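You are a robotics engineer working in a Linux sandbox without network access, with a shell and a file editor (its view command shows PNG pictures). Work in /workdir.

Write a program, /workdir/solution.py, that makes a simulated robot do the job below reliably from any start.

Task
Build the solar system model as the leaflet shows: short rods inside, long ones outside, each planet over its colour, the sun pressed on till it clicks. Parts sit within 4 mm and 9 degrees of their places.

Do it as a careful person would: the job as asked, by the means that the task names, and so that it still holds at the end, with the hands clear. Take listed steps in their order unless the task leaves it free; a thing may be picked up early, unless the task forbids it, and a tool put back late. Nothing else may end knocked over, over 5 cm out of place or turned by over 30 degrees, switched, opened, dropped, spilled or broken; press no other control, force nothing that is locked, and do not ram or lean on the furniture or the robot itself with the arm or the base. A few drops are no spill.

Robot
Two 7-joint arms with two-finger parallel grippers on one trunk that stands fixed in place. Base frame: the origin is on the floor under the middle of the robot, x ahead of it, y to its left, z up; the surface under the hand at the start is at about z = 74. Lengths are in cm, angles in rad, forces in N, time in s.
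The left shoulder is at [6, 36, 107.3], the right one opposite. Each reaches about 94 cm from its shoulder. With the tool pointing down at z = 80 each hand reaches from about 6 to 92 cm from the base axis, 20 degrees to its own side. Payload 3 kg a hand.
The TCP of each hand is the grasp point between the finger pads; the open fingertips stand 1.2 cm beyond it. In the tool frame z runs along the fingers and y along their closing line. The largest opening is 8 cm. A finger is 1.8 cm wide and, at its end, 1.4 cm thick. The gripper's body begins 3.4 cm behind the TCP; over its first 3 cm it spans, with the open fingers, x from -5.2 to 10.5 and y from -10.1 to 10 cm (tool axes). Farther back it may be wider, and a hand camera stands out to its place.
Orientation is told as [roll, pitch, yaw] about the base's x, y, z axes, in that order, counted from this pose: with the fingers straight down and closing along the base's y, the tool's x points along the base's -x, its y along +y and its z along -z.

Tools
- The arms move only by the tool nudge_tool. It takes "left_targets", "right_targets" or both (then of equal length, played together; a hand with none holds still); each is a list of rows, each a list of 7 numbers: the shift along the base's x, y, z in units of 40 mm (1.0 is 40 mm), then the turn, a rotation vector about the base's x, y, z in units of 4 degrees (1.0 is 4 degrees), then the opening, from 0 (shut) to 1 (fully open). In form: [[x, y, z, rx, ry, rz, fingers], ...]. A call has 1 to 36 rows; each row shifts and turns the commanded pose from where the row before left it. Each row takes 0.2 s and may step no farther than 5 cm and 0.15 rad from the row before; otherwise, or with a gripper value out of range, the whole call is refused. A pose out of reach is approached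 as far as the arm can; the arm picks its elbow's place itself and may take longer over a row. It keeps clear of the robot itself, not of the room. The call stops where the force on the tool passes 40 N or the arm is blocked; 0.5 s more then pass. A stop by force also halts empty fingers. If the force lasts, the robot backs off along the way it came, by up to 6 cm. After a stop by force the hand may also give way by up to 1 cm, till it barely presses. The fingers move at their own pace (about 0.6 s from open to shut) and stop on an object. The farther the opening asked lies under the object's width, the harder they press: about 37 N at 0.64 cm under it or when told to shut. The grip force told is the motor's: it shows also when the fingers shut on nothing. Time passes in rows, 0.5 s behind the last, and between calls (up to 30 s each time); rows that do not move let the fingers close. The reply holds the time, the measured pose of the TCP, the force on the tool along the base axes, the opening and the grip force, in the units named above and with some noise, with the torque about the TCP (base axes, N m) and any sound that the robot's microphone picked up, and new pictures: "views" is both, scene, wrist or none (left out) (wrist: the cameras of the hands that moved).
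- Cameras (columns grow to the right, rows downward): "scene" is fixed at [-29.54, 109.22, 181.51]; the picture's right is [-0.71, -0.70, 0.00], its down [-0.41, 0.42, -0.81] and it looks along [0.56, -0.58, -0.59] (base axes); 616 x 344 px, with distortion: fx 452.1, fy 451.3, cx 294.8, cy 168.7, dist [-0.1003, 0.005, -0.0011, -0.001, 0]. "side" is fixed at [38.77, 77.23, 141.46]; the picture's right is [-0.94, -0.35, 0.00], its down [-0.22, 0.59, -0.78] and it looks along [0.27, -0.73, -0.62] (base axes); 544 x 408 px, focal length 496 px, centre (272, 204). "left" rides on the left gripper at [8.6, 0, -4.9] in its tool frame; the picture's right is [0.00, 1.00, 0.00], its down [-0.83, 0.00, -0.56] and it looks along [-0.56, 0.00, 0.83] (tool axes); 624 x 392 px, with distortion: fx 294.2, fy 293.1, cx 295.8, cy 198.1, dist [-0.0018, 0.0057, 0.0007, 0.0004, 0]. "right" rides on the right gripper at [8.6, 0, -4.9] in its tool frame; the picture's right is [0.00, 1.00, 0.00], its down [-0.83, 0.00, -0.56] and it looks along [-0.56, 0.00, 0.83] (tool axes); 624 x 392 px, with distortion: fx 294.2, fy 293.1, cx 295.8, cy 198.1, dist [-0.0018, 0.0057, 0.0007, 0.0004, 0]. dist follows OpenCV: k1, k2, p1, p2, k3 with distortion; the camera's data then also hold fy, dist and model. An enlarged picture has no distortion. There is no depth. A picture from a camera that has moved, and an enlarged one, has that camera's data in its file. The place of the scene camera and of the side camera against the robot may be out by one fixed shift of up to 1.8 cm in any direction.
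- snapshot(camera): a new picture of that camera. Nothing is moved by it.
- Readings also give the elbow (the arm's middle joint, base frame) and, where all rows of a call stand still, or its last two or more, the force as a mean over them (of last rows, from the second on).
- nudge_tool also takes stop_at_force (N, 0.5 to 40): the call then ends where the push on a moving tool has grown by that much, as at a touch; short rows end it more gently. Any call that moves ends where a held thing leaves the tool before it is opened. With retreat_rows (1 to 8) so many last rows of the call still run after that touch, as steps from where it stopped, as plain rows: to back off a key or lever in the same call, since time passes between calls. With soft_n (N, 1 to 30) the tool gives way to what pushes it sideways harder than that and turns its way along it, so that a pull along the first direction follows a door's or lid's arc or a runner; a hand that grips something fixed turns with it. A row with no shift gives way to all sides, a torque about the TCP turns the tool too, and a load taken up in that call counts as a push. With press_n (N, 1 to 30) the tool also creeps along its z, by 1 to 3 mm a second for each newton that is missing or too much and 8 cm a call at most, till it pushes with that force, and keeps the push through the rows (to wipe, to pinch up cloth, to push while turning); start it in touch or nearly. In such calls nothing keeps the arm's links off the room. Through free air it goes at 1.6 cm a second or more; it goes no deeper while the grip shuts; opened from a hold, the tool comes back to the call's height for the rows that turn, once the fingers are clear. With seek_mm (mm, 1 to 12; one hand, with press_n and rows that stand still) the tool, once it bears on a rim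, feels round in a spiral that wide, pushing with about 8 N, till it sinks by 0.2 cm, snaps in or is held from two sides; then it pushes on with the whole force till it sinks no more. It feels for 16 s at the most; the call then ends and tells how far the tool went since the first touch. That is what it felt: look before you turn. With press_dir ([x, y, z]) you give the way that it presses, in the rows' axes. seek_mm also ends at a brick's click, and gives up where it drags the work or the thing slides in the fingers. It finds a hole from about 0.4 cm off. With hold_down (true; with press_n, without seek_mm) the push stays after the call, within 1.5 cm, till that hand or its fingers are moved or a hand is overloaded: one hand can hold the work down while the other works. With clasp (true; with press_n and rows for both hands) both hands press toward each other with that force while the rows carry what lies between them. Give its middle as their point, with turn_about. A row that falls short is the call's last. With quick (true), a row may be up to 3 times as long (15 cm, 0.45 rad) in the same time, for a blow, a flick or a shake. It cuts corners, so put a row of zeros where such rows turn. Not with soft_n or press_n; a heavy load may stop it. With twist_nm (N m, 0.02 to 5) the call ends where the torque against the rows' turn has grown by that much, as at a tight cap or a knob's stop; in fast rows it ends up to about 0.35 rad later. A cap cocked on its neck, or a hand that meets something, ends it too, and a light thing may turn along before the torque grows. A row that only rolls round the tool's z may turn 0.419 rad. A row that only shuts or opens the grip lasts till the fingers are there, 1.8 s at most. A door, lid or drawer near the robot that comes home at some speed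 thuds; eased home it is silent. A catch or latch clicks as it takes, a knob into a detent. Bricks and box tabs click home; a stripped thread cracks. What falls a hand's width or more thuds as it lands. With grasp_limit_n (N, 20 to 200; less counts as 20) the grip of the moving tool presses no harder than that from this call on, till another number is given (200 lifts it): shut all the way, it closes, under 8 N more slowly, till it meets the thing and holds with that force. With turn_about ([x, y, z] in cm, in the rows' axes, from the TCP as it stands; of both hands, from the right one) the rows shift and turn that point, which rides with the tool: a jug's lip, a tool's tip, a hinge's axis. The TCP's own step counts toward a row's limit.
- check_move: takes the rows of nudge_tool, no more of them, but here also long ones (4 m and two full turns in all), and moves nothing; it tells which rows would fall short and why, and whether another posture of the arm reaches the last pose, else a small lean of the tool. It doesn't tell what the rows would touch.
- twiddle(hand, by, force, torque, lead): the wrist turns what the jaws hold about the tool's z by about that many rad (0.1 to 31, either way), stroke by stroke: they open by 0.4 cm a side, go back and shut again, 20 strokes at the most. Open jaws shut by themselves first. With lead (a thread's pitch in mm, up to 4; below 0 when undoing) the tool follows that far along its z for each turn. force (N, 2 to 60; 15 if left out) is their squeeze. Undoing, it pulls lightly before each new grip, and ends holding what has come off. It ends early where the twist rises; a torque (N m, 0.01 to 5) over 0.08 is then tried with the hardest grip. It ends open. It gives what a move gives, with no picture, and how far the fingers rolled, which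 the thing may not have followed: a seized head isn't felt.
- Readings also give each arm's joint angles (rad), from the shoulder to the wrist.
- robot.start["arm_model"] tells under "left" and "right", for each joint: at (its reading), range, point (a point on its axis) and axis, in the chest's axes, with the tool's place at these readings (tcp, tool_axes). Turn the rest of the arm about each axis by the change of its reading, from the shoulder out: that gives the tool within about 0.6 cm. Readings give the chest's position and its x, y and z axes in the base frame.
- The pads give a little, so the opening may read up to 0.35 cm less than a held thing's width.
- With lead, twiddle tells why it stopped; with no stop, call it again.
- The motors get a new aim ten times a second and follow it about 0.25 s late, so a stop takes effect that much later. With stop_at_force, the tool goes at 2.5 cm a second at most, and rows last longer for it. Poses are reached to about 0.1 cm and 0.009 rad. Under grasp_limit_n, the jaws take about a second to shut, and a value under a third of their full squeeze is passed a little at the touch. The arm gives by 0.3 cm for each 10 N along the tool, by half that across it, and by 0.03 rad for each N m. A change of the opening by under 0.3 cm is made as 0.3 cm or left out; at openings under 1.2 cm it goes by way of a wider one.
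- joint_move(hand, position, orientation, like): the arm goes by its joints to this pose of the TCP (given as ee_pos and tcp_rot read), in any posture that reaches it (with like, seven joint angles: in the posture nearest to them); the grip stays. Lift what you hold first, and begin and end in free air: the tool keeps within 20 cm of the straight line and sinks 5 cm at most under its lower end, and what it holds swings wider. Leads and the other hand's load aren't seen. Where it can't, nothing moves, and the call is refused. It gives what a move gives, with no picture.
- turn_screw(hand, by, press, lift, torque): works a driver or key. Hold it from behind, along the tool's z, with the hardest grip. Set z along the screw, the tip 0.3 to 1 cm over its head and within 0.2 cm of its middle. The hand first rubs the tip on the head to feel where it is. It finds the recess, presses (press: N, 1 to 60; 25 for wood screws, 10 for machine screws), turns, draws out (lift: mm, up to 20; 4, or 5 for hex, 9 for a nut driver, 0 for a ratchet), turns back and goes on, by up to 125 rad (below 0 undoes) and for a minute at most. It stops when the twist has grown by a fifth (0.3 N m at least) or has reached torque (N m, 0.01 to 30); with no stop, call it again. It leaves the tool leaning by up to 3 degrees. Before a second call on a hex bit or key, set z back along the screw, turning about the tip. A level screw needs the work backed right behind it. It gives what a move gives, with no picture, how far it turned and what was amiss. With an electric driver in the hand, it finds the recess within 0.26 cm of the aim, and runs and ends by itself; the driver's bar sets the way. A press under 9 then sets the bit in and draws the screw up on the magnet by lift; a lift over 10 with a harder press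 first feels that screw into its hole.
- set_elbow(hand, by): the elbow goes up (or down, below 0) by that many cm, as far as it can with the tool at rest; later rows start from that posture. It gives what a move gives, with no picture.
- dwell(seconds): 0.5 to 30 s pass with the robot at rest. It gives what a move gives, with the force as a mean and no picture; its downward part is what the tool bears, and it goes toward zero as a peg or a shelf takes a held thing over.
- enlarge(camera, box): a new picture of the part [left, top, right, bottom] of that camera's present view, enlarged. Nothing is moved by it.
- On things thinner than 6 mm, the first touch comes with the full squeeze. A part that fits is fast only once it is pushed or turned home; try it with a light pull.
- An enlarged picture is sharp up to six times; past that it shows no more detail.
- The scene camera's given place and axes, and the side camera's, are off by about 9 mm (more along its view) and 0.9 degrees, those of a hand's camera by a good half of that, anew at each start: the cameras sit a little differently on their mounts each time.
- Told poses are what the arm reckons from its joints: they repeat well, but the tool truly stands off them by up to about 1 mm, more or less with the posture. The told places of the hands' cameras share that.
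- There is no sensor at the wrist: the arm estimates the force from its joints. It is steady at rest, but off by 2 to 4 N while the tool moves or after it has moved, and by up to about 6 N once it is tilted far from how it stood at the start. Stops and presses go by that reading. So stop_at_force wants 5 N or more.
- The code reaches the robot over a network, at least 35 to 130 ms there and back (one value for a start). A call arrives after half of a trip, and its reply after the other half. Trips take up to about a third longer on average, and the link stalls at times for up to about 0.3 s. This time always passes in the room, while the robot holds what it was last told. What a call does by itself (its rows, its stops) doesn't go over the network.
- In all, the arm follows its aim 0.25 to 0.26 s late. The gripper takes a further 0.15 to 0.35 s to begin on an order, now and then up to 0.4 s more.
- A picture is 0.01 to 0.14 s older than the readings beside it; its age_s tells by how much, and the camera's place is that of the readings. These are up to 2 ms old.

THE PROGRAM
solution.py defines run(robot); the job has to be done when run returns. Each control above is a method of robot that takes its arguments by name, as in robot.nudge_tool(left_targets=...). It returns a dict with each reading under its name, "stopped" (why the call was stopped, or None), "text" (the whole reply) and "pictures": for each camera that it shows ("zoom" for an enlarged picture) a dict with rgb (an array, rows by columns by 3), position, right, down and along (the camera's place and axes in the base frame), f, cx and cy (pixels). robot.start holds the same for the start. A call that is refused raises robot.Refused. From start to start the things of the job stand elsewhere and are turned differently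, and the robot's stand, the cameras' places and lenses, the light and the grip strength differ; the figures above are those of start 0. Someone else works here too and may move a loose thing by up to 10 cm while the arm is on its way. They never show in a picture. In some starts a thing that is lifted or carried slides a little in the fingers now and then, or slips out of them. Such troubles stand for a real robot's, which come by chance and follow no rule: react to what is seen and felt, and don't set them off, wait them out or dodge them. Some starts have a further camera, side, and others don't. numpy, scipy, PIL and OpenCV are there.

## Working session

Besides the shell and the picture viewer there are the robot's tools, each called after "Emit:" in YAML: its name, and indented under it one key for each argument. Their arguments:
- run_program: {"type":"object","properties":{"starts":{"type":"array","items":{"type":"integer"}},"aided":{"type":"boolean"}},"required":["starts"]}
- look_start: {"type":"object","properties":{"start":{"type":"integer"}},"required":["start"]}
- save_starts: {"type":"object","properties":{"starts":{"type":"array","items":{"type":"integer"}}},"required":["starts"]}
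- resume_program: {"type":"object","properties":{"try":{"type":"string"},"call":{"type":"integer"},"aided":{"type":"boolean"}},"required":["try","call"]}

Start 0 reads:
time_s: 0.0
left_ee_pos: [57.33, 24.73, 109.28]
left_tcp_rot: [0.0, 0.0, 0.002]
left_wrist_force: [0.0, 0.0, 0.0]
left_torque: [0.0, 0.0, 0.0]
left_gripper_width: 8.0
left_grasp_force: 0.0
left_joint angles: [0.096, -0.082, 0.117, 2.108, 0.012, 1.115, 0.209]
left_elbow: [11.41, 34.49, 139.48]
right_ee_pos: [57.22, -25.0, 104.33]
right_tcp_rot: [0.0, -0.002, 0.004]
right_wrist_force: [0.0, 0.0, 0.0]
right_torque: [0.0, 0.0, 0.0]
right_gripper_width: 8.0
right_grasp_force: 0.0
right_joint angles: [0.127, -0.042, 0.084, 2.194, 0.003, 0.988, 0.206]
right_elbow: [12.82, -34.38, 139.2]
chest position: [0.01, -0.02, 107.3]
chest axes: [[1.0, 0.0004, 0.0], [-0.0004, 1.0, 0.0], [0.0, 0.0, 1.0]]
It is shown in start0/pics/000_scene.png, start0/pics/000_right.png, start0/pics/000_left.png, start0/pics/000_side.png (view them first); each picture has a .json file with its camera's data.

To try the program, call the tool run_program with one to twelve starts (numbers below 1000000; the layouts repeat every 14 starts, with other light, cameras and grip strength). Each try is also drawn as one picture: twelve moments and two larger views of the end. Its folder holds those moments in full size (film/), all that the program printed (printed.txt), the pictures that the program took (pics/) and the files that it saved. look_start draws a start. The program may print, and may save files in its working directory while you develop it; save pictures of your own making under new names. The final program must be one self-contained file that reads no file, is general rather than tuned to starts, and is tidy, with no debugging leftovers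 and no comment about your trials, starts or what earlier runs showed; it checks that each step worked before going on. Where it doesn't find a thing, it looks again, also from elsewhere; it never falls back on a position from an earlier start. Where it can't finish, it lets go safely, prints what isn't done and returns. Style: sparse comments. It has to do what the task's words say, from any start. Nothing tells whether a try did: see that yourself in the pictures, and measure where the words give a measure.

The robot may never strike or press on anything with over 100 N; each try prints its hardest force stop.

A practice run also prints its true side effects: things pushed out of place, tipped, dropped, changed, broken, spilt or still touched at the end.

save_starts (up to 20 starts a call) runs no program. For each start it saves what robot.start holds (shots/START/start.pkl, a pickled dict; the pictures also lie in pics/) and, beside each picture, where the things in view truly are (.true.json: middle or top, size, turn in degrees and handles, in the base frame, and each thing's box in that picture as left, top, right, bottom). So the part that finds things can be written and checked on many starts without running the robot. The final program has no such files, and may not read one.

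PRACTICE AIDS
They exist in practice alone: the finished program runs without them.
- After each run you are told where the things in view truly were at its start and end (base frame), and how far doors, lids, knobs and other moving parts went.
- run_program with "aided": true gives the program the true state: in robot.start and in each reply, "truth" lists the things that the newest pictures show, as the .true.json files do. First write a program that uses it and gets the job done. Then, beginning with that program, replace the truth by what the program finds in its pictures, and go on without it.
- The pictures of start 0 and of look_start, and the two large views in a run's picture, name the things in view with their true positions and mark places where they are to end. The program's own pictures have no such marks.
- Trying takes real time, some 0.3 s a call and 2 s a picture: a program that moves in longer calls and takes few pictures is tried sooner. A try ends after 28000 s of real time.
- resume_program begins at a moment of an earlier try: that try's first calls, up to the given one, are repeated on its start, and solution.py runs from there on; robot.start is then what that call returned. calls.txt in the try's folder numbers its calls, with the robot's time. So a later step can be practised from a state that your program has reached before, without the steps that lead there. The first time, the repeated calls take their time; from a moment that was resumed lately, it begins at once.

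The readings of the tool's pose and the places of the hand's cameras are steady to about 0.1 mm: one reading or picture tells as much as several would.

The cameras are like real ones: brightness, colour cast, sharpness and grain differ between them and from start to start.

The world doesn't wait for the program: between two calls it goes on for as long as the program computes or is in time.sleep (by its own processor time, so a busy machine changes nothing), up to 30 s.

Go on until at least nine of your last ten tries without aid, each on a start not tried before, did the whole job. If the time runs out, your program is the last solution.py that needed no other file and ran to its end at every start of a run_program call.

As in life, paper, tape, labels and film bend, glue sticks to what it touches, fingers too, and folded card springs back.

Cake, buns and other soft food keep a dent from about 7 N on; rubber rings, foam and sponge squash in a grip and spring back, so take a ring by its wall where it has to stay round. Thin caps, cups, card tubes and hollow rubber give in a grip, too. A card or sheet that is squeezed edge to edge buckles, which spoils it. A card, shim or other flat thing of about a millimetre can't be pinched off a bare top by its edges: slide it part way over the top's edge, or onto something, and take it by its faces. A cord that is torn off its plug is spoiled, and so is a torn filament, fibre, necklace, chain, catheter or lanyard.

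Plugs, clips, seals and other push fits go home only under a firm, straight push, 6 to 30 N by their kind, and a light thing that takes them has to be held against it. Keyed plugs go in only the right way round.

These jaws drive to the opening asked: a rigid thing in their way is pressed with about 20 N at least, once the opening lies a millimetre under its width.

```bash
cd /workdir; ls -laR . | head -50; cat start0/pics/*.json; nproc; free -g; python3 -V
```

```text
.:
total 16
drwxr-xr-x  4 agent agent 4096 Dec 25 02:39 .
drwxr-xr-x 22 root  root  4096 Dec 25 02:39 ..
drwxr-xr-x  2 agent agent 4096 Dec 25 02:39 pics
drwxr-xr-x  3 agent agent 4096 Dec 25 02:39 start0

./pics:
total 8
drwxr-xr-x 2 agent agent 4096 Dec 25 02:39 .
drwxr-xr-x 4 agent agent 4096 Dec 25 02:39 ..

./start0:
total 12
drwxr-xr-x 3 agent agent 4096 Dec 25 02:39 .
drwxr-xr-x 4 agent agent 4096 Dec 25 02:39 ..
drwxr-xr-x 2 agent agent 4096 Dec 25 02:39 pics

./start0/pics:
total 1384
drwxr-xr-x 2 agent agent   4096 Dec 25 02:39 .
drwxr-xr-x 3 agent agent   4096 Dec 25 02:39 ..
-rw-r--r-- 1 agent agent    270 Jan  1  1970 000_left.json
-rw-r--r-- 1 agent agent 296195 Jan  1  1970 000_left.png
-rw-r--r-- 1 agent agent    272 Jan  1  1970 000_right.json
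-rw-r--r-- 1 agent agent 385960 Jan  1  1970 000_right.png
-rw-r--r-- 1 agent agent    277 Jan  1  1970 000_scene.json
-rw-r--r-- 1 agent agent 368194 Jan  1  1970 000_scene.png
-rw-r--r-- 1 agent agent    195 Jan  1  1970 000_side.json
-rw-r--r-- 1 agent agent 332487 Jan  1  1970 000_side.png
{"position": [48.72, 24.61, 114.12], "right": [-0.003, 1.0, -0.002], "down": [0.8272, 0.0037, 0.5619], "along": [0.5619, 0.0001, -0.8272], "f": 294.2, "cx": 295.8, "cy": 198.1, "fy": 293.1, "dist": [-0.0018, 0.0057, 0.0007, 0.0004, 0], "model": "radial", "age_s": 0.109}{"position": [48.62, -25.0, 109.22], "right": [-0.0044, 1.0, -0.0023], "down": [0.8265, 0.0049, 0.5629], "along": [0.5629, 0.0005, -0.8265], "f": 294.2, "cx": 295.8, "cy": 198.1, "fy": 293.1, "dist": [-0.0018, 0.0057, 0.0007, 0.0004, 0], "model": "radial", "age_s": 0.097}{"position": [-29.54, 109.22, 181.51], "right": [-0.7145, -0.6997, 0.0], "down": [-0.4136, 0.4224, -0.8065], "along": [0.5643, -0.5762, -0.5912], "f": 452.1, "cx": 294.8, "cy": 168.7, "fy": 451.3, "dist": [-0.1003, 0.005, -0.0011, -0.001, 0], "model": "radial", "age_s": 0.113}{"position": [38.77, 77.23, 141.46], "right": [-0.938, -0.3467, 0.0], "down": [-0.2166, 0.586, -0.7808], "along": [0.2707, -0.7324, -0.6248], "f": 496.1, "cx": 272.0, "cy": 204.0, "age_s": 0.099}2
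               total        used        free      shared  buff/cache   available
Mem:               3           0           3           0           0           3
Swap:              0           0           0
Python 3.13.15
```

View /workdir/start0/pics/000_scene.png

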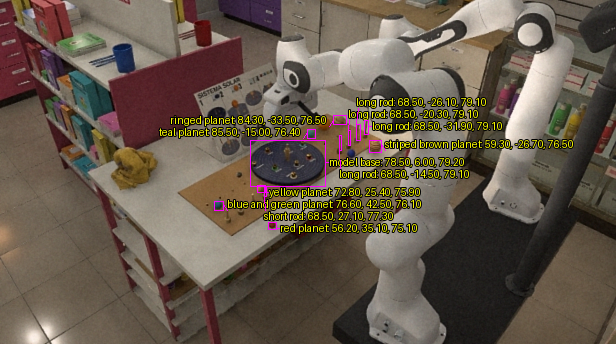

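View /workdir/start0/pics/000_right.png

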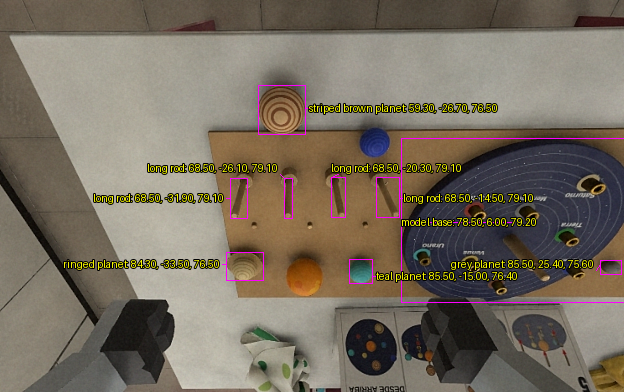

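View /workdir/start0/pics/000_left.png

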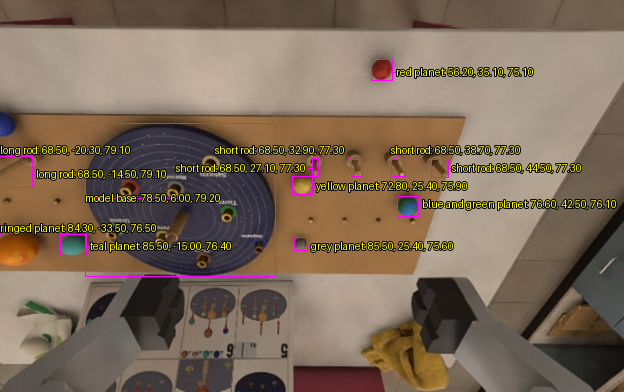

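View /workdir/start0/pics/000_side.png

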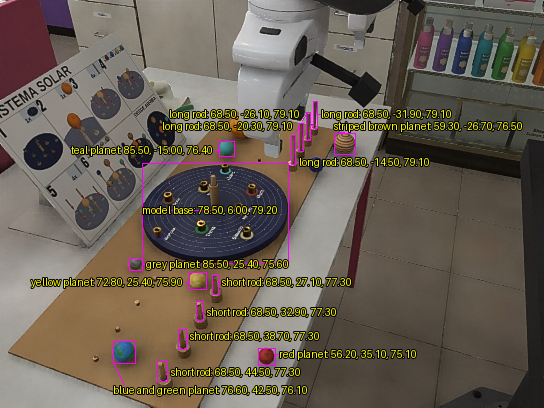

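Emit:
save_starts:
  starts: [0,1,2,3,4,5,6,7,8,9,10,11,12,13]

```text
shots/0: start.pkl, pics/000_scene.true.json, pics/000_right.true.json, pics/000_left.true.json, pics/000_side.true.json
shots/1: start.pkl, pics/000_scene.true.json, pics/000_right.true.json, pics/000_left.true.json, pics/000_side.true.json
shots/2: start.pkl, pics/000_scene.true.json, pics/000_right.true.json, pics/000_left.true.json, pics/000_side.true.json
shots/3: start.pkl, pics/000_scene.true.json, pics/000_right.true.json, pics/000_left.true.json, pics/000_side.true.json
shots/4: start.pkl, pics/000_scene.true.json, pics/000_right.true.json, pics/000_left.true.json, pics/000_side.true.json
shots/5: start.pkl, pics/000_scene.true.json, pics/000_right.true.json, pics/000_left.true.json, pics/000_side.true.json
shots/6: start.pkl, pics/000_scene.true.json, pics/000_right.true.json, pics/000_left.true.json, pics/000_side.true.json
shots/7: start.pkl, pics/000_scene.true.json, pics/000_right.true.json, pics/000_left.true.json, pics/000_side.true.json
shots/8: start.pkl, pics/000_scene.true.json, pics/000_right.true.json, pics/000_left.true.json, pics/000_side.true.json
shots/9: start.pkl, pics/000_scene.true.json, pics/000_right.true.json, pics/000_left.true.json, pics/000_side.true.json
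shots/10: start.pkl, pics/000_scene.true.json, pics/000_right.true.json, pics/000_left.true.json, pics/000_side.true.json
shots/11: start.pkl, pics/000_scene.true.json, pics/000_right.true.json, pics/000_left.true.json, pics/000_side.true.json
shots/12: start.pkl, pics/000_scene.true.json, pics/000_right.true.json, pics/000_left.true.json, pics/000_side.true.json
shots/13: start.pkl, pics/000_scene.true.json, pics/000_right.true.json, pics/000_left.true.json, pics/000_side.true.json
```

```bash
cd /workdir; ls -R shots/0; for c in scene right left side; do echo $c; cat shots/0/pics/000_$c.true.json; echo; done; python3 -c "
import pickle
d=pickle.load(open('shots/0/start.pkl','rb'))
for k,v in d.items():
    if k=='pictures':
        for c,p in v.items(): print(c,{a:(b if a!='rgb' else b.shape) for a,b in p.items()})
    else: print(k,v)
"
```

```text
shots/0:
pics
start.pkl

shots/0/pics:
000_left.json
000_left.png
000_left.true.json
000_right.json
000_right.png
000_right.true.json
000_scene.json
000_scene.png
000_scene.true.json
000_side.json
000_side.png
000_side.true.json
scene
{"time_s": 0.0, "things": [{"name": "model base", "centre": [78.5, 6.0, 79.2], "size": [30.0, 30.0, 9.3], "yaw": -90.0, "tilt": 0, "foot_top_z": [74.6, 83.9], "box": [250, 140, 325, 186]}, {"name": "short rod", "centre": [68.5, 44.5, 77.3], "size": [0.8, 0.8, 5.5], "yaw": -90.0, "tilt": 0, "foot_top_z": [74.6, 80.1]}, {"name": "grey planet", "centre": [85.5, 25.4, 75.6], "size": [2.2, 2.2, 1.9], "yaw": -20.0, "tilt": 0, "foot_top_z": [74.6, 76.5]}, {"name": "short rod", "centre": [68.5, 38.7, 77.3], "size": [0.8, 0.8, 5.5], "yaw": -90.0, "tilt": 0, "foot_top_z": [74.6, 80.1]}, {"name": "yellow planet", "centre": [72.8, 25.4, 75.9], "size": [2.9, 2.9, 2.7], "yaw": 97.0, "tilt": 0, "foot_top_z":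 [74.6, 77.3], "box": [257, 185, 265, 192]}, {"name": "short rod", "centre": [68.5, 32.9, 77.3], "size": [0.8, 0.8, 5.5], "yaw": -90.0, "tilt": 0, "foot_top_z": [74.6, 80.1]}, {"name": "blue and green planet", "centre": [76.6, 42.5, 76.1], "size": [3.2, 3.2, 3.0], "yaw": 91.0, "tilt": 0, "foot_top_z": [74.6, 77.6], "box": [214, 201, 223, 210]}, {"name": "short rod", "centre": [68.5, 27.1, 77.3], "size": [0.8, 0.8, 5.5], "yaw": -90.0, "tilt": 0, "foot_top_z": [74.6, 80.1], "box": [264, 186, 266, 196]}, {"name": "red planet", "centre": [56.2, 35.1, 75.1], "size": [2.5, 2.5, 2.3], "yaw": 43.0, "tilt": 0, "foot_top_z": [74.0, 76.3], "box": [268, 222, 276, 229]}, {"name": "long rod", "centre": [68.5, -14.5, 79.1], "size": [0.8, 0.8, 9.0], "yaw": -90.0, "tilt": 0, "foot_top_z": [74.6, 83.6], "box": [339, 135, 341, 150]}, {"name": "striped brown planet", "centre": [59.3, -26.7, 76.5], "size": [5.2, 5.2, 5.0], "yaw": -116.0, "tilt": 0, "foot_top_z": [74.0, 79.0], "box": [369, 140, 381, 152]}, {"name": "long rod", "centre": [68.5, -20.3, 79.1], "size": [0.8, 0.8, 9.0], "yaw": -90.0, "tilt": 0, "foot_top_z": [74.6, 83.6], "box": [348, 130, 350, 145]}, {"name": "ringed planet", "centre": [84.3, -33.5, 76.5], "size": [5.8, 5.5, 3.8], "yaw": 36.0, "tilt": 0, "foot_top_z": [74.6, 78.4], "box": [333, 115, 346, 124]}, {"name": "long rod", "centre": [68.5, -26.1, 79.1], "size": [0.8, 0.8, 9.0], "yaw": -90.0, "tilt": 0, "foot_top_z": [74.6, 83.6], "box": [356, 124, 360, 140]}, {"name": "teal planet", "centre": [85.5, -15.0, 76.4], "size": [3.7, 3.7, 3.5], "yaw": -90.0, "tilt": 0, "foot_top_z": [74.6, 78.1], "box": [307, 129, 315, 138]}, {"name": "long rod", "centre": [68.5, -31.9, 79.1], "size": [0.8, 0.8, 9.0], "yaw": -90.0, "tilt": 0, "foot_top_z": [74.6, 83.6], "box": [364, 120, 368, 134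]}]}
right
{"time_s": 0.0, "things": [{"name": "model base", "centre": [78.5, 6.0, 79.2], "size": [30.0, 30.0, 9.3], "yaw": -90.0, "tilt": 0, "foot_top_z": [74.6, 83.9], "box": [401, 138, 628, 302]}, {"name": "short rod", "centre": [68.5, 44.5, 77.3], "size": [0.8, 0.8, 5.5], "yaw": -90.0, "tilt": 0, "foot_top_z": [74.6, 80.1]}, {"name": "grey planet", "centre": [85.5, 25.4, 75.6], "size": [2.2, 2.2, 1.9], "yaw": -20.0, "tilt": 0, "foot_top_z": [74.6, 76.5], "box": [600, 260, 621, 274]}, {"name": "short rod", "centre": [68.5, 38.7, 77.3], "size": [0.8, 0.8, 5.5], "yaw": -90.0, "tilt": 0, "foot_top_z": [74.6, 80.1]}, {"name": "yellow planet", "centre": [72.8, 25.4, 75.9], "size": [2.9, 2.9, 2.7], "yaw": 97.0, "tilt": 0, "foot_top_z": [74.6, 77.3]}, {"name": "short rod", "centre": [68.5, 32.9, 77.3], "size": [0.8, 0.8, 5.5], "yaw": -90.0, "tilt": 0, "foot_top_z": [74.6, 80.1]}, {"name": "blue and green planet", "centre": [76.6, 42.5, 76.1], "size": [3.2, 3.2, 3.0], "yaw": 91.0, "tilt": 0, "foot_top_z": [74.6, 77.6]}, {"name": "short rod", "centre": [68.5, 27.1, 77.3], "size": [0.8, 0.8, 5.5], "yaw": -90.0, "tilt": 0, "foot_top_z": [74.6, 80.1]}, {"name": "red planet", "centre": [56.2, 35.1, 75.1], "size": [2.5, 2.5, 2.3], "yaw": 43.0, "tilt": 0, "foot_top_z": [74.0, 76.3]}, {"name": "long rod", "centre": [68.5, -14.5, 79.1], "size": [0.8, 0.8, 9.0], "yaw": -90.0, "tilt": 0, "foot_top_z": [74.6, 83.6], "box": [376, 177, 399, 217]}, {"name": "striped brown planet", "centre": [59.3, -26.7, 76.5], "size": [5.2, 5.2, 5.0], "yaw": -116.0, "tilt": 0, "foot_top_z": [74.0, 79.0], "box": [258, 85, 305, 134]}, {"name": "long rod", "centre": [68.5, -20.3, 79.1], "size": [0.8, 0.8, 9.0], "yaw": -90.0, "tilt": 0, "foot_top_z": [74.6, 83.6], "box": [331, 177, 345, 217]}, {"name": "ringed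 planet", "centre": [84.3, -33.5, 76.5], "size": [5.8, 5.5, 3.8], "yaw": 36.0, "tilt": 0, "foot_top_z": [74.6, 78.4], "box": [226, 252, 263, 280]}, {"name": "long rod", "centre": [68.5, -26.1, 79.1], "size": [0.8, 0.8, 9.0], "yaw": -90.0, "tilt": 0, "foot_top_z": [74.6, 83.6], "box": [284, 178, 292, 218]}, {"name": "teal planet", "centre": [85.5, -15.0, 76.4], "size": [3.7, 3.7, 3.5], "yaw": -90.0, "tilt": 0, "foot_top_z": [74.6, 78.1], "box": [349, 259, 372, 283]}, {"name": "long rod", "centre": [68.5, -31.9, 79.1], "size": [0.8, 0.8, 9.0], "yaw": -90.0, "tilt": 0, "foot_top_z": [74.6, 83.6], "box": [230, 178, 247, 218]}]}
left
{"time_s": 0.0, "things": [{"name": "model base", "centre": [78.5, 6.0, 79.2], "size": [30.0, 30.0, 9.3], "yaw": -90.0, "tilt": 0, "foot_top_z": [74.6, 83.9], "box": [85, 123, 275, 276]}, {"name": "short rod", "centre": [68.5, 44.5, 77.3], "size": [0.8, 0.8, 5.5], "yaw": -90.0, "tilt": 0, "foot_top_z": [74.6, 80.1], "box": [431, 159, 448, 177]}, {"name": "grey planet", "centre": [85.5, 25.4, 75.6], "size": [2.2, 2.2, 1.9], "yaw": -20.0, "tilt": 0, "foot_top_z": [74.6, 76.5], "box": [294, 237, 307, 250]}, {"name": "short rod", "centre": [68.5, 38.7, 77.3], "size": [0.8, 0.8, 5.5], "yaw": -90.0, "tilt": 0, "foot_top_z": [74.6, 80.1], "box": [391, 159, 405, 176]}, {"name": "yellow planet", "centre": [72.8, 25.4, 75.9], "size": [2.9, 2.9, 2.7], "yaw": 97.0, "tilt": 0, "foot_top_z": [74.6, 77.3], "box": [292, 176, 312, 194]}, {"name": "short rod", "centre": [68.5, 32.9, 77.3], "size": [0.8, 0.8, 5.5], "yaw": -90.0, "tilt": 0, "foot_top_z": [74.6, 80.1], "box": [351, 159, 361, 176]}, {"name": "blue and green planet", "centre": [76.6, 42.5, 76.1], "size": [3.2, 3.2, 3.0], "yaw": 91.0, "tilt": 0, "foot_top_z": [74.6, 77.6], "box": [397, 196, 418, 216]},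 {"name": "short rod", "centre": [68.5, 27.1, 77.3], "size": [0.8, 0.8, 5.5], "yaw": -90.0, "tilt": 0, "foot_top_z": [74.6, 80.1], "box": [312, 158, 318, 176]}, {"name": "red planet", "centre": [56.2, 35.1, 75.1], "size": [2.5, 2.5, 2.3], "yaw": 43.0, "tilt": 0, "foot_top_z": [74.0, 76.3], "box": [371, 59, 392, 80]}, {"name": "long rod", "centre": [68.5, -14.5, 79.1], "size": [0.8, 0.8, 9.0], "yaw": -90.0, "tilt": 0, "foot_top_z": [74.6, 83.6], "box": [-21, 156, 32, 187]}, {"name": "striped brown planet", "centre": [59.3, -26.7, 76.5], "size": [5.2, 5.2, 5.0], "yaw": -116.0, "tilt": 0, "foot_top_z": [74.0, 79.0]}, {"name": "long rod", "centre": [68.5, -20.3, 79.1], "size": [0.8, 0.8, 9.0], "yaw": -90.0, "tilt": 0, "foot_top_z": [74.6, 83.6], "box": [-34, 156, -9, 172]}, {"name": "ringed planet", "centre": [84.3, -33.5, 76.5], "size": [5.8, 5.5, 3.8], "yaw": 36.0, "tilt": 0, "foot_top_z": [74.6, 78.4], "box": [-35, 227, -15, 250]}, {"name": "long rod", "centre": [68.5, -26.1, 79.1], "size": [0.8, 0.8, 9.0], "yaw": -90.0, "tilt": 0, "foot_top_z": [74.6, 83.6]}, {"name": "teal planet", "centre": [85.5, -15.0, 76.4], "size": [3.7, 3.7, 3.5], "yaw": -90.0, "tilt": 0, "foot_top_z": [74.6, 78.1], "box": [60, 234, 86, 255]}, {"name": "long rod", "centre": [68.5, -31.9, 79.1], "size": [0.8, 0.8, 9.0], "yaw": -90.0, "tilt": 0, "foot_top_z": [74.6, 83.6]}]}
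side
{"time_s": 0.0, "things": [{"name": "model base", "centre": [78.5, 6.0, 79.2], "size": [30.0, 30.0, 9.3], "yaw": -90.0, "tilt": 0, "foot_top_z": [74.6, 83.9], "box": [142, 163, 288, 263]}, {"name": "short rod", "centre": [68.5, 44.5, 77.3], "size": [0.8, 0.8, 5.5], "yaw": -90.0, "tilt": 0, "foot_top_z": [74.6, 80.1], "box": [157, 361, 167, 381]}, {"name": "grey planet", "centre": [85.5, 25.4, 75.6], "size": [2.2, 2.2, 1.9], "yaw": -20.0, "tilt": 0, "foot_top_z": [74.6, 76.5], "box": [129, 258, 142, 270]}, {"name": "short rod", "centre": [68.5, 38.7, 77.3], "size": [0.8, 0.8, 5.5], "yaw": -90.0, "tilt": 0, "foot_top_z": [74.6, 80.1], "box": [178, 329, 186, 349]}, {"name": "yellow planet", "centre": [72.8, 25.4, 75.9], "size": [2.9, 2.9, 2.7], "yaw": 97.0, "tilt": 0, "foot_top_z": [74.6, 77.3], "box": [189, 272, 206, 289]}, {"name": "short rod", "centre": [68.5, 32.9, 77.3], "size": [0.8, 0.8, 5.5], "yaw": -90.0, "tilt": 0, "foot_top_z": [74.6, 80.1], "box": [196, 301, 203, 320]}, {"name": "blue and green planet", "centre": [76.6, 42.5, 76.1], "size": [3.2, 3.2, 3.0], "yaw": 91.0, "tilt": 0, "foot_top_z": [74.6, 77.6], "box": [113, 341, 135, 363]}, {"name": "short rod", "centre": [68.5, 27.1, 77.3], "size": [0.8, 0.8, 5.5], "yaw": -90.0, "tilt": 0, "foot_top_z": [74.6, 80.1], "box": [212, 275, 218, 294]}, {"name": "red planet", "centre": [56.2, 35.1, 75.1], "size": [2.5, 2.5, 2.3], "yaw": 43.0, "tilt": 0, "foot_top_z": [74.0, 76.3], "box": [258, 348, 275, 365]}, {"name": "long rod", "centre": [68.5, -14.5, 79.1], "size": [0.8, 0.8, 9.0], "yaw": -90.0, "tilt": 0, "foot_top_z": [74.6, 83.6], "box": [291, 135, 295, 164]}, {"name": "striped brown planet", "centre": [59.3, -26.7, 76.5], "size": [5.2, 5.2, 5.0], "yaw": -116.0, "tilt": 0, "foot_top_z": [74.0, 79.0], "box": [334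, 133, 355, 154]}, {"name": "long rod", "centre": [68.5, -20.3, 79.1], "size": [0.8, 0.8, 9.0], "yaw": -90.0, "tilt": 0, "foot_top_z": [74.6, 83.6], "box": [299, 123, 303, 151]}, {"name": "ringed planet", "centre": [84.3, -33.5, 76.5], "size": [5.8, 5.5, 3.8], "yaw": 36.0, "tilt": 0, "foot_top_z": [74.6, 78.4]}, {"name": "long rod", "centre": [68.5, -26.1, 79.1], "size": [0.8, 0.8, 9.0], "yaw": -90.0, "tilt": 0, "foot_top_z": [74.6, 83.6], "box": [306, 112, 310, 140]}, {"name": "teal planet", "centre": [85.5, -15.0, 76.4], "size": [3.7, 3.7, 3.5], "yaw": -90.0, "tilt": 0, "foot_top_z": [74.6, 78.1], "box": [219, 141, 234, 156]}, {"name": "long rod", "centre": [68.5, -31.9, 79.1], "size": [0.8, 0.8, 9.0], "yaw": -90.0, "tilt": 0, "foot_top_z": [74.6, 83.6], "box": [313, 101, 317, 128]}]}
stopped None
text time_s: 0.0
left_ee_pos: [57.33, 24.73, 109.28]
left_tcp_rot: [0.0, 0.0, 0.002]
left_wrist_force: [0.0, 0.0, 0.0]
left_torque: [0.0, 0.0, 0.0]
left_gripper_width: 8.0
left_grasp_force: 0.0
left_joint angles: [0.096, -0.082, 0.117, 2.108, 0.012, 1.115, 0.209]
left_elbow: [11.41, 34.49, 139.48]
right_ee_pos: [57.22, -25.0, 104.33]
right_tcp_rot: [0.0, -0.002, 0.004]
right_wrist_force: [0.0, 0.0, 0.0]
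right_torque: [0.0, 0.0, 0.0]
right_gripper_width: 8.0
right_grasp_force: 0.0
right_joint angles: [0.127, -0.042, 0.084, 2.194, 0.003, 0.988, 0.206]
right_elbow: [12.82, -34.38, 139.2]
chest position: [0.01, -0.02, 107.3]
chest axes: [[1.0, 0.0004, 0.0], [-0.0004, 1.0, 0.0], [0.0, 0.0, 1.0]]
time_s 0.0
left_ee_pos [57.33, 24.73, 109.28]
left_tcp_rot [0.0, 0.0, 0.002]
left_wrist_force [0.0, 0.0, 0.0]
left_torque [0.0, 0.0, 0.0]
left_gripper_width 8.0
left_grasp_force 0.0
left_joint angles [0.096, -0.082, 0.117, 2.108, 0.012, 1.115, 0.209]
left_elbow [11.41, 34.49, 139.48]
right_ee_pos [57.22, -25.0, 104.33]
right_tcp_rot [0.0, -0.002, 0.004]
right_wrist_force [0.0, 0.0, 0.0]
right_torque [0.0, 0.0, 0.0]
right_gripper_width 8.0
right_grasp_force 0.0
right_joint angles [0.127, -0.042, 0.084, 2.194, 0.003, 0.988, 0.206]
right_elbow [12.82, -34.38, 139.2]
chest position [0.01, -0.02, 107.3]
chest axes [[1.0, 0.0004, 0.0], [-0.0004, 1.0, 0.0], [0.0, 0.0, 1.0]]
scene {'position': array([-29.54, 109.22, 181.51]), 'right': array([-0.7145, -0.6997,  0.    ]), 'down': array([-0.4136,  0.4224, -0.8065]), 'along': array([ 0.5643, -0.5762, -0.5912]), 'f': 452.1, 'cx': 294.8, 'cy': 168.7, 'fy': 451.3, 'dist': array([-0.1003,  0.005 , -0.0011, -0.001 ,  0.    ]), 'model': 'radial', 'age_s': 0.113, 'rgb': (344, 616, 3)}
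right {'position': array([ 48.62, -25.  , 109.22]), 'right': array([-0.0044,  1.    , -0.0023]), 'down': array([0.8265, 0.0049, 0.5629]), 'along': array([ 5.629e-01,  5.000e-04, -8.265e-01]), 'f': 294.2, 'cx': 295.8, 'cy': 198.1, 'fy': 293.1, 'dist': array([-0.0018,  0.0057,  0.0007,  0.0004,  0.    ]), 'model': 'radial', 'age_s': 0.097, 'rgb': (392, 624, 3)}
left {'position': array([ 48.72,  24.61, 114.12]), 'right': array([-0.003,  1.   , -0.002]), 'down': array([0.8272, 0.0037, 0.5619]), 'along': array([ 5.619e-01,  1.000e-04, -8.272e-01]), 'f': 294.2, 'cx': 295.8, 'cy': 198.1, 'fy': 293.1, 'dist': array([-0.0018,  0.0057,  0.0007,  0.0004,  0.    ]), 'model': 'radial', 'age_s': 0.109, 'rgb': (392, 624, 3)}
side {'position': array([ 38.77,  77.23, 141.46]), 'right': array([-0.938 , -0.3467,  0.    ]), 'down': array([-0.2166,  0.586 , -0.7808]), 'along': array([ 0.2707, -0.7324, -0.6248]), 'f': 496.1, 'cx': 272.0, 'cy': 204.0, 'age_s': 0.099, 'rgb': (408, 544, 3)}
arm_model {'left': {'at': [0.09634, -0.08238, 0.11694, 2.10888, 0.01152, 1.11457, 0.20909], 'range': [[-2.86234, 2.86234], [-1.72788, 1.72788], [-2.86234, 2.86234], [0.10472, 3.03687], [-2.86234, 2.86234], [-0.57596, 3.12414], [-3.64774, 2.07694]], 'point': [[6.0, 36.0, 0.0], [6.0, 36.0, 0.0], [3.41, 36.25, 31.49], [11.45, 34.51, 32.17], [48.71, 26.54, 22.66], [48.71, 26.54, 22.66], [57.32, 24.72, 11.96]], 'axis': [[0.0, 0.0, -1.0], [0.0963, 0.9954, 0.0], [0.0819, -0.0079, -0.9966], [0.2113, 0.9774, 0.0096], [-0.8783, 0.1856, 0.4406], [0.2064, 0.9785, -0.0008], [0.0001, 0.0008, 1.0]], 'slides': [False, False, False, False, False, False, False], 'tcp': [57.32, 24.71, 1.96], 'tool_axes': [[-1.0, -0.0012, 0.0001], [-0.0012, 1.0, -0.0008], [-0.0001, -0.0008, -1.0]]}, 'right': {'at': [0.12741, -0.04189, 0.08343, 2.19388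, 0.00332, 0.98873, 0.20612], 'range': [[-2.86234, 2.86234], [-1.72788, 1.72788], [-2.86234, 2.86234], [0.10472, 3.03687], [-2.86234, 2.86234], [-0.57596, 3.12414], [-3.64774, 2.07694]], 'point': [[6.0, -36.0, 0.0], [6.0, -36.0, 0.0], [4.68, -36.17, 31.57], [12.75, -34.44, 31.92], [48.57, -26.83, 17.72], [48.57, -26.83, 17.72], [57.19, -25.01, 7.03]], 'axis': [[0.0, 0.0, 1.0], [-0.1271, 0.9919, 0.0], [-0.0416, -0.0053, 0.9991], [-0.2092, 0.9779, -0.0035], [0.8176, 0.1729, -0.5491], [-0.2074, 0.9783, -0.0008], [0.0009, -0.0006, -1.0]], 'slides': [False, False, False, False, False, False, False], 'tcp': [57.2, -25.02, -2.97], 'tool_axes': [[-1.0, -0.0028, -0.0009], [-0.0028, 1.0, -0.0006], [0.0009, -0.0006, -1.0]]}}
```

```bash
cd /workdir; cat > tab.py <<'E'
import json,pickle,glob,sys
for s in range(14):
    d=pickle.load(open(f'shots/{s}/start.pkl','rb'))
    print('==',s,d['left_ee_pos'],d['left_tcp_rot'],d['right_ee_pos'],d['right_tcp_rot'],d['chest position'],list(d['pictures']), d['pictures']['left']['f'],d['pictures']['left']['rgb'].shape)
    T={}
    for f in glob.glob(f'shots/{s}/pics/*.true.json'):
        for t in json.load(open(f))['things']:
            T[(t['name'],tuple(t['centre']))]=t
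    for k in sorted(T):
        t=T[k]; print('  ',t['name'],t['centre'],t['size'],t['yaw'],t['tilt'],t['foot_top_z'], [x for x in t if x not in('name','centre','size','yaw','tilt','foot_top_z','box')])
E
python3 tab.py | head -130
python3 - <<'E'
from PIL import Image
import glob
for cam in ['scene','left','right','side']:
    ims=[Image.open(f'/workdir/shots/{s}/pics/000_{cam}.png') for s in range(14) if glob.glob(f'/workdir/shots/{s}/pics/000_{cam}.png')]
    print(cam,[i.size for i in ims])
E
```

```text
== 0 [57.33, 24.73, 109.28] [0.0, 0.0, 0.002] [57.22, -25.0, 104.33] [0.0, -0.002, 0.004] [0.01, -0.02, 107.3] ['scene', 'right', 'left', 'side'] 294.2 (392, 624, 3)
   blue and green planet [76.6, 42.5, 76.1] [3.2, 3.2, 3.0] 91.0 0 [74.6, 77.6] []
   grey planet [85.5, 25.4, 75.6] [2.2, 2.2, 1.9] -20.0 0 [74.6, 76.5] []
   long rod [68.5, -31.9, 79.1] [0.8, 0.8, 9.0] -90.0 0 [74.6, 83.6] []
   long rod [68.5, -26.1, 79.1] [0.8, 0.8, 9.0] -90.0 0 [74.6, 83.6] []
   long rod [68.5, -20.3, 79.1] [0.8, 0.8, 9.0] -90.0 0 [74.6, 83.6] []
   long rod [68.5, -14.5, 79.1] [0.8, 0.8, 9.0] -90.0 0 [74.6, 83.6] []
   model base [78.5, 6.0, 79.2] [30.0, 30.0, 9.3] -90.0 0 [74.6, 83.9] []
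   red planet [56.2, 35.1, 75.1] [2.5, 2.5, 2.3] 43.0 0 [74.0, 76.3] []
   ringed planet [84.3, -33.5, 76.5] [5.8, 5.5, 3.8] 36.0 0 [74.6, 78.4] []
   short rod [68.5, 27.1, 77.3] [0.8, 0.8, 5.5] -90.0 0 [74.6, 80.1] []
   short rod [68.5, 32.9, 77.3] [0.8, 0.8, 5.5] -90.0 0 [74.6, 80.1] []
   short rod [68.5, 38.7, 77.3] [0.8, 0.8, 5.5] -90.0 0 [74.6, 80.1] []
   short rod [68.5, 44.5, 77.3] [0.8, 0.8, 5.5] -90.0 0 [74.6, 80.1] []
   striped brown planet [59.3, -26.7, 76.5] [5.2, 5.2, 5.0] -116.0 0 [74.0, 79.0] []
   teal planet [85.5, -15.0, 76.4] [3.7, 3.7, 3.5] -90.0 0 [74.6, 78.1] []
   yellow planet [72.8, 25.4, 75.9] [2.9, 2.9, 2.7] 97.0 0 [74.6, 77.3] []
== 1 [61.52, 25.28, 98.84] [-0.002, -0.002, 0.0] [56.2, -14.55, 99.21] [0.0, 0.0, 0.0] [0.0, 0.01, 107.3] ['scene', 'right', 'left', 'side'] 294.2 (392, 624, 3)
   blue and green planet [58.0, 23.6, 75.5] [3.2, 3.2, 3.0] 164.0 0 [74.0, 77.0] []
   grey planet [72.2, 39.8, 75.6] [2.2, 2.2, 1.9] -142.0 0 [74.6, 76.5] []
   long rod [68.5, -31.9, 79.1] [0.8, 0.8, 9.0] -90.0 0 [74.6, 83.6] []
   long rod [68.5, -26.1, 79.1] [0.8, 0.8, 9.0] -90.0 0 [74.6, 83.6] []
   long rod [68.5, -20.3, 79.1] [0.8, 0.8, 9.0] -90.0 0 [74.6, 83.6] []
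   long rod [68.5, -14.5, 79.1] [0.8, 0.8, 9.0] -90.0 0 [74.6, 83.6] []
   model base [78.5, 6.0, 79.2] [30.0, 30.0, 9.3] -90.0 0 [74.6, 83.9] []
   red planet [59.5, 32.9, 75.1] [2.5, 2.5, 2.3] -64.0 0 [74.0, 76.3] []
   ringed planet [85.7, -32.6, 76.5] [5.8, 5.5, 3.8] 63.0 0 [74.6, 78.4] []
   short rod [68.5, 27.1, 77.3] [0.8, 0.8, 5.5] -90.0 0 [74.6, 80.1] []
   short rod [68.5, 32.9, 77.3] [0.8, 0.8, 5.5] -90.0 0 [74.6, 80.1] []
   short rod [68.5, 38.7, 77.3] [0.8, 0.8, 5.5] -90.0 0 [74.6, 80.1] []
   short rod [68.5, 44.5, 77.3] [0.8, 0.8, 5.5] -90.0 0 [74.6, 80.1] []
   striped brown planet [73.7, -17.5, 77.1] [5.2, 5.2, 5.0] -122.0 0 [74.6, 79.6] []
   teal planet [85.5, -15.0, 76.4] [3.7, 3.7, 3.5] -90.0 0 [74.6, 78.1] []
   yellow planet [86.3, 33.4, 75.9] [2.9, 2.9, 2.7] -53.0 0 [74.6, 77.3] []
== 2 [62.06, 16.8, 103.84] [0.0, 0.0, 0.0] [49.41, -36.78, 107.81] [-0.002, 0.002, 0.004] [0.0, 0.0, 107.31] ['scene', 'right', 'left', 'side'] 294.2 (392, 624, 3)
   blue and green planet [73.3, 10.0, 76.1] [3.2, 3.2, 3.0] 107.0 0 [74.6, 77.6] []
   grey planet [73.5, 16.1, 75.6] [2.2, 2.2, 1.9] -94.0 0 [74.6, 76.5] []
   long rod [68.5, -46.9, 79.1] [0.8, 0.8, 9.0] -90.0 0 [74.6, 83.6] []
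   long rod [68.5, -41.1, 79.1] [0.8, 0.8, 9.0] -90.0 0 [74.6, 83.6] []
   long rod [68.5, -35.3, 79.1] [0.8, 0.8, 9.0] -90.0 0 [74.6, 83.6] []
   long rod [68.5, -29.5, 79.1] [0.8, 0.8, 9.0] -90.0 0 [74.6, 83.6] []
   model base [78.5, -9.0, 79.2] [30.0, 30.0, 9.3] -90.0 0 [74.6, 83.9] []
   red planet [76.3, 21.3, 75.7] [2.5, 2.5, 2.3] 126.0 0 [74.6, 76.9] []
   ringed planet [82.3, -47.8, 76.5] [5.8, 5.5, 3.8] 84.0 0 [74.6, 78.4] []
   short rod [68.5, 12.1, 77.3] [0.8, 0.8, 5.5] -90.0 0 [74.6, 80.1] []
   short rod [68.5, 17.9, 77.3] [0.8, 0.8, 5.5] -90.0 0 [74.6, 80.1] []
   short rod [68.5, 23.7, 77.3] [0.8, 0.8, 5.5] -90.0 0 [74.6, 80.1] []
   short rod [68.5, 29.5, 77.3] [0.8, 0.8, 5.5] -90.0 0 [74.6, 80.1] []
   striped brown planet [73.3, -32.9, 77.1] [5.2, 5.2, 5.0] -10.0 0 [74.6, 79.6] []
   teal planet [85.5, -30.0, 76.4] [3.7, 3.7, 3.5] -90.0 0 [74.6, 78.1] []
   yellow planet [59.0, 6.9, 75.3] [2.9, 2.9, 2.7] -67.0 0 [74.0, 76.7] []
== 3 [52.14, 16.14, 104.94] [0.0, -0.002, 0.0] [60.28, -25.19, 108.54] [0.0, 0.0, 0.0] [-0.0, 0.01, 107.28] ['scene', 'right', 'left', 'side'] 294.2 (392, 624, 3)
   blue and green planet [73.6, 28.9, 76.1] [3.2, 3.2, 3.0] -114.0 0 [74.6, 77.6] []
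   grey planet [62.8, 20.5, 75.6] [2.2, 2.2, 1.9] 14.0 0 [74.6, 76.5] []
   long rod [68.5, -36.9, 79.1] [0.8, 0.8, 9.0] -90.0 0 [74.6, 83.6] []
   long rod [68.5, -31.1, 79.1] [0.8, 0.8, 9.0] -90.0 0 [74.6, 83.6] []
   long rod [68.5, -25.3, 79.1] [0.8, 0.8, 9.0] -90.0 0 [74.6, 83.6] []
   long rod [68.5, -19.5, 79.1] [0.8, 0.8, 9.0] -90.0 0 [74.6, 83.6] []
   model base [78.5, 1.0, 79.2] [30.0, 30.0, 9.3] -90.0 0 [74.6, 83.9] []
   red planet [84.2, 32.4, 75.7] [2.5, 2.5, 2.3] 100.0 0 [74.6, 76.9] []
   ringed planet [85.6, -43.4, 75.9] [5.8, 5.5, 3.8] -113.0 0 [74.0, 77.8] []
   short rod [68.5, 22.1, 77.3] [0.8, 0.8, 5.5] -90.0 0 [74.6, 80.1] []
   short rod [68.5, 27.9, 77.3] [0.8, 0.8, 5.5] -90.0 0 [74.6, 80.1] []
   short rod [68.5, 33.7, 77.3] [0.8, 0.8, 5.5] -90.0 0 [74.6, 80.1] []
   short rod [68.5, 39.5, 77.3] [0.8, 0.8, 5.5] -90.0 0 [74.6, 80.1] []
   striped brown planet [79.6, -18.8, 77.1] [5.2, 5.2, 5.0] -84.0 0 [74.6, 79.6] []
   teal planet [86.3, -25.4, 76.4] [3.7, 3.7, 3.5] -67.0 0 [74.6, 78.1] []
   yellow planet [82.4, 20.8, 75.9] [2.9, 2.9, 2.7] 32.0 0 [74.6, 77.3] []
== 4 [45.14, 32.73, 103.34] [0.0, 0.0, 0.0] [61.57, -16.15, 99.35] [0.0, 0.0, 0.0] [0.0, -0.01, 107.29] ['scene', 'right', 'left', 'side'] 294.2 (392, 624, 3)
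   blue and green planet [59.4, 44.2, 75.5] [3.2, 3.2, 3.0] 54.0 0 [74.0, 77.0] []
   grey planet [85.7, 48.3, 75.6] [2.2, 2.2, 1.9] -149.0 0 [74.6, 76.5] []
   long rod [68.5, -26.9, 79.1] [0.8, 0.8, 9.0] -90.0 0 [74.6, 83.6] []
   long rod [68.5, -21.1, 79.1] [0.8, 0.8, 9.0] -90.0 0 [74.6, 83.6] []
   long rod [68.5, -15.3, 79.1] [0.8, 0.8, 9.0] -90.0 0 [74.6, 83.6] []
   long rod [68.5, -9.5, 79.1] [0.8, 0.8, 9.0] -90.0 0 [74.6, 83.6] []
   model base [78.5, 11.0, 79.2] [30.0, 30.0, 9.3] -90.0 0 [74.6, 83.9] []
   red planet [78.7, 47.1, 75.7] [2.5, 2.5, 2.3] 76.0 0 [74.6, 76.9] []
   ringed planet [74.3, -32.8, 75.9] [5.8, 5.5, 3.8] -147.0 0 [74.0, 77.8] []
   short rod [68.5, 32.1, 77.3] [0.8, 0.8, 5.5] -90.0 0 [74.6, 80.1] []
   short rod [68.5, 37.9, 77.3] [0.8, 0.8, 5.5] -90.0 0 [74.6, 80.1] []
   short rod [68.5, 43.7, 77.3] [0.8, 0.8, 5.5] -90.0 0 [74.6, 80.1] []
   short rod [68.5, 49.5, 77.3] [0.8, 0.8, 5.5] -90.0 0 [74.6, 80.1] []
   striped brown planet [59.1, -23.4, 76.5] [5.2, 5.2, 5.0] -63.0 0 [74.0, 79.0] []
   teal planet [84.7, -8.1, 76.4] [3.7, 3.7, 3.5] -45.0 0 [74.6, 78.1] []
   yellow planet [72.8, 44.8, 75.9] [2.9, 2.9, 2.7] 65.0 0 [74.6, 77.3] []
== 5 [49.18, 25.41, 105.24] [0.0, 0.003, 0.0] [51.01, -19.5, 105.56] [0.0, 0.0, 0.0] [-0.01, 0.0, 107.31] ['scene', 'right', 'left', 'side'] 294.2 (392, 624, 3)
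   blue and green planet [63.5, 20.4, 76.1] [3.2, 3.2, 3.0] 101.0 0 [74.6, 77.6] []
   grey planet [57.9, 30.7, 75.0] [2.2, 2.2, 1.9] 91.0 0 [74.0, 75.9] []
   long rod [68.5, -36.9, 79.1] [0.8, 0.8, 9.0] -90.0 0 [74.6, 83.6] []
   long rod [68.5, -31.1, 79.1] [0.8, 0.8, 9.0] -90.0 0 [74.6, 83.6] []
   long rod [68.5, -25.3, 79.1] [0.8, 0.8, 9.0] -90.0 0 [74.6, 83.6] []
   long rod [68.5, -19.5, 79.1] [0.8, 0.8, 9.0] -90.0 0 [74.6, 83.6] []
   model base [78.5, 1.0, 79.2] [30.0, 30.0, 9.3] -90.0 0 [74.6, 83.9] []
   red planet [74.6, 36.4, 75.7] [2.5, 2.5, 2.3] 11.0 0 [74.6, 76.9] []
   ringed planet [83.8, -46.6, 75.9] [5.8, 5.5, 3.8] -14.0 0 [74.0, 77.8] []
   short rod [68.5, 22.1, 77.3] [0.8, 0.8, 5.5] -90.0 0 [74.6, 80.1] []
   short rod [68.5, 27.9, 77.3] [0.8, 0.8, 5.5] -90.0 0 [74.6, 80.1] []
   short rod [68.5, 33.7, 77.3] [0.8, 0.8, 5.5] -90.0 0 [74.6, 80.1] []
   short rod [68.5, 39.5, 77.3] [0.8, 0.8, 5.5] -90.0 0 [74.6, 80.1] []
   striped brown planet [55.0, -27.8, 76.5] [5.2, 5.2, 5.0] -108.0 148 [72.4, 80.5] []
   teal planet [85.5, -20.0, 76.4] [3.7, 3.7, 3.5] -90.0 0 [74.6, 78.1] []
   yellow planet [56.7, 23.4, 75.3] [2.9, 2.9, 2.7] -143.0 0 [74.0, 76.7] []
== 6 [62.0, 21.48, 101.6] [0.0, 0.0, 0.0] [57.05, -24.05, 102.68] [0.0, 0.0, 0.002] [-0.0, -0.01, 107.3] ['scene', 'right', 'left', 'side'] 294.2 (392, 624, 3)
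   blue and green planet [58.4, 23.3, 75.5] [3.2, 3.2, 3.0] 171.0 0 [74.0, 77.0] []
   grey planet [74.5, 33.2, 75.6] [2.2, 2.2, 1.9] 84.0 0 [74.6, 76.5] []
   long rod [68.5, -41.9, 79.1] [0.8, 0.8, 9.0] -90.0 0 [74.6, 83.6] []
   long rod [68.5, -36.1, 79.1] [0.8, 0.8, 9.0] -90.0 0 [74.6, 83.6] []
   long rod [68.5, -30.3, 79.1] [0.8, 0.8, 9.0] -90.0 0 [74.6, 83.6] []
   long rod [68.5, -24.5, 79.1] [0.8, 0.8, 9.0] -90.0 0 [74.6, 83.6] []
   model base [78.5, -4.0, 79.2] [30.0, 30.0, 9.3] -90.0 0 [74.6, 83.9] []
   red planet [83.8, 26.0, 75.7] [2.5, 2.5, 2.3] 116.0 0 [74.6, 76.9] []
   ringed planet [79.2, -44.2, 76.5] [5.8, 5.5, 3.8] 165.0 0 [74.6, 78.4] []
   short rod [68.5, 17.1, 77.3] [0.8, 0.8, 5.5] -90.0 0 [74.6, 80.1] []
   short rod [68.5, 22.9, 77.3] [0.8, 0.8, 5.5] -90.0 0 [74.6, 80.1] []
   short rod [68.5, 28.7, 77.3] [0.8, 0.8, 5.5] -90.0 0 [74.6, 80.1] []
   short rod [68.5, 34.5, 77.3] [0.8, 0.8, 5.5] -90.0 0 [74.6, 80.1] []
   striped brown planet [54.3, -26.0, 76.5] [5.2, 5.2, 5.0] -177.0 148 [72.7, 80.3] []
   teal planet [85.5, -25.0, 76.4] [3.7, 3.7, 3.5] -90.0 0 [74.6, 78.1] []
   yellow planet [74.0, 25.5, 75.9] [2.9, 2.9, 2.7] 34.0 0 [74.6, 77.3] []
== 7 [51.07, 25.87, 98.83] [0.0, 0.0, 0.002] [56.82, -25.84, 107.64] [0.0, 0.0, 0.002] [0.0, -0.0, 107.29] ['scene', 'right', 'left', 'side'] 294.2 (392, 624, 3)
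   blue and green planet [81.9, 32.3, 76.1] [3.2, 3.2, 3.0] -111.0 0 [74.6, 77.6] []
   grey planet [76.2, 34.5, 75.6] [2.2, 2.2, 1.9] 51.0 0 [74.6, 76.5] []
   long rod [68.5, -36.9, 79.1] [0.8, 0.8, 9.0] -90.0 0 [74.6, 83.6] []
   long rod [68.5, -31.1, 79.1] [0.8, 0.8, 9.0] -90.0 0 [74.6, 83.6] []
   long rod [68.5, -25.3, 79.1] [0.8, 0.8, 9.0] -90.0 0 [74.6, 83.6] []
   long rod [68.5, -19.5, 79.1] [0.8, 0.8, 9.0] -90.0 0 [74.6, 83.6] []
   model base [78.5, 1.0, 79.2] [30.0, 30.0, 9.3] -90.0 0 [74.6, 83.9] []
   red planet [58.3, 34.9, 75.1] [2.5, 2.5, 2.3] 152.0 180 [74.0, 76.3] []
   ringed planet [62.9, -39.3, 76.5] [5.8, 5.5, 3.8] 150.0 0 [74.6, 78.4] []
   short rod [68.5, 22.1, 77.3] [0.8, 0.8, 5.5] -90.0 0 [74.6, 80.1] []
scene [(616, 344), (616, 344), (616, 344), (616, 344), (616, 344), (616, 344), (616, 344), (616, 344), (616, 344), (616, 344), (616, 344), (616, 344), (616, 344), (616, 344)]
left [(624, 392), (624, 392), (624, 392), (624, 392), (624, 392), (624, 392), (624, 392), (624, 392), (624, 392), (624, 392), (624, 392), (624, 392), (624, 392), (624, 392)]
right [(624, 392), (624, 392), (624, 392), (624, 392), (624, 392), (624, 392), (624, 392), (624, 392), (624, 392), (624, 392), (624, 392), (624, 392), (624, 392), (624, 392)]
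side [(544, 408), (544, 408), (544, 408), (544, 408), (544, 408), (544, 408), (544, 408), (544, 408), (544, 408), (544, 408), (544, 408), (544, 408), (544, 408), (544, 408)]Exception ignored on flushing sys.stdout:
BrokenPipeError: [Errno 32] Broken pipe
```

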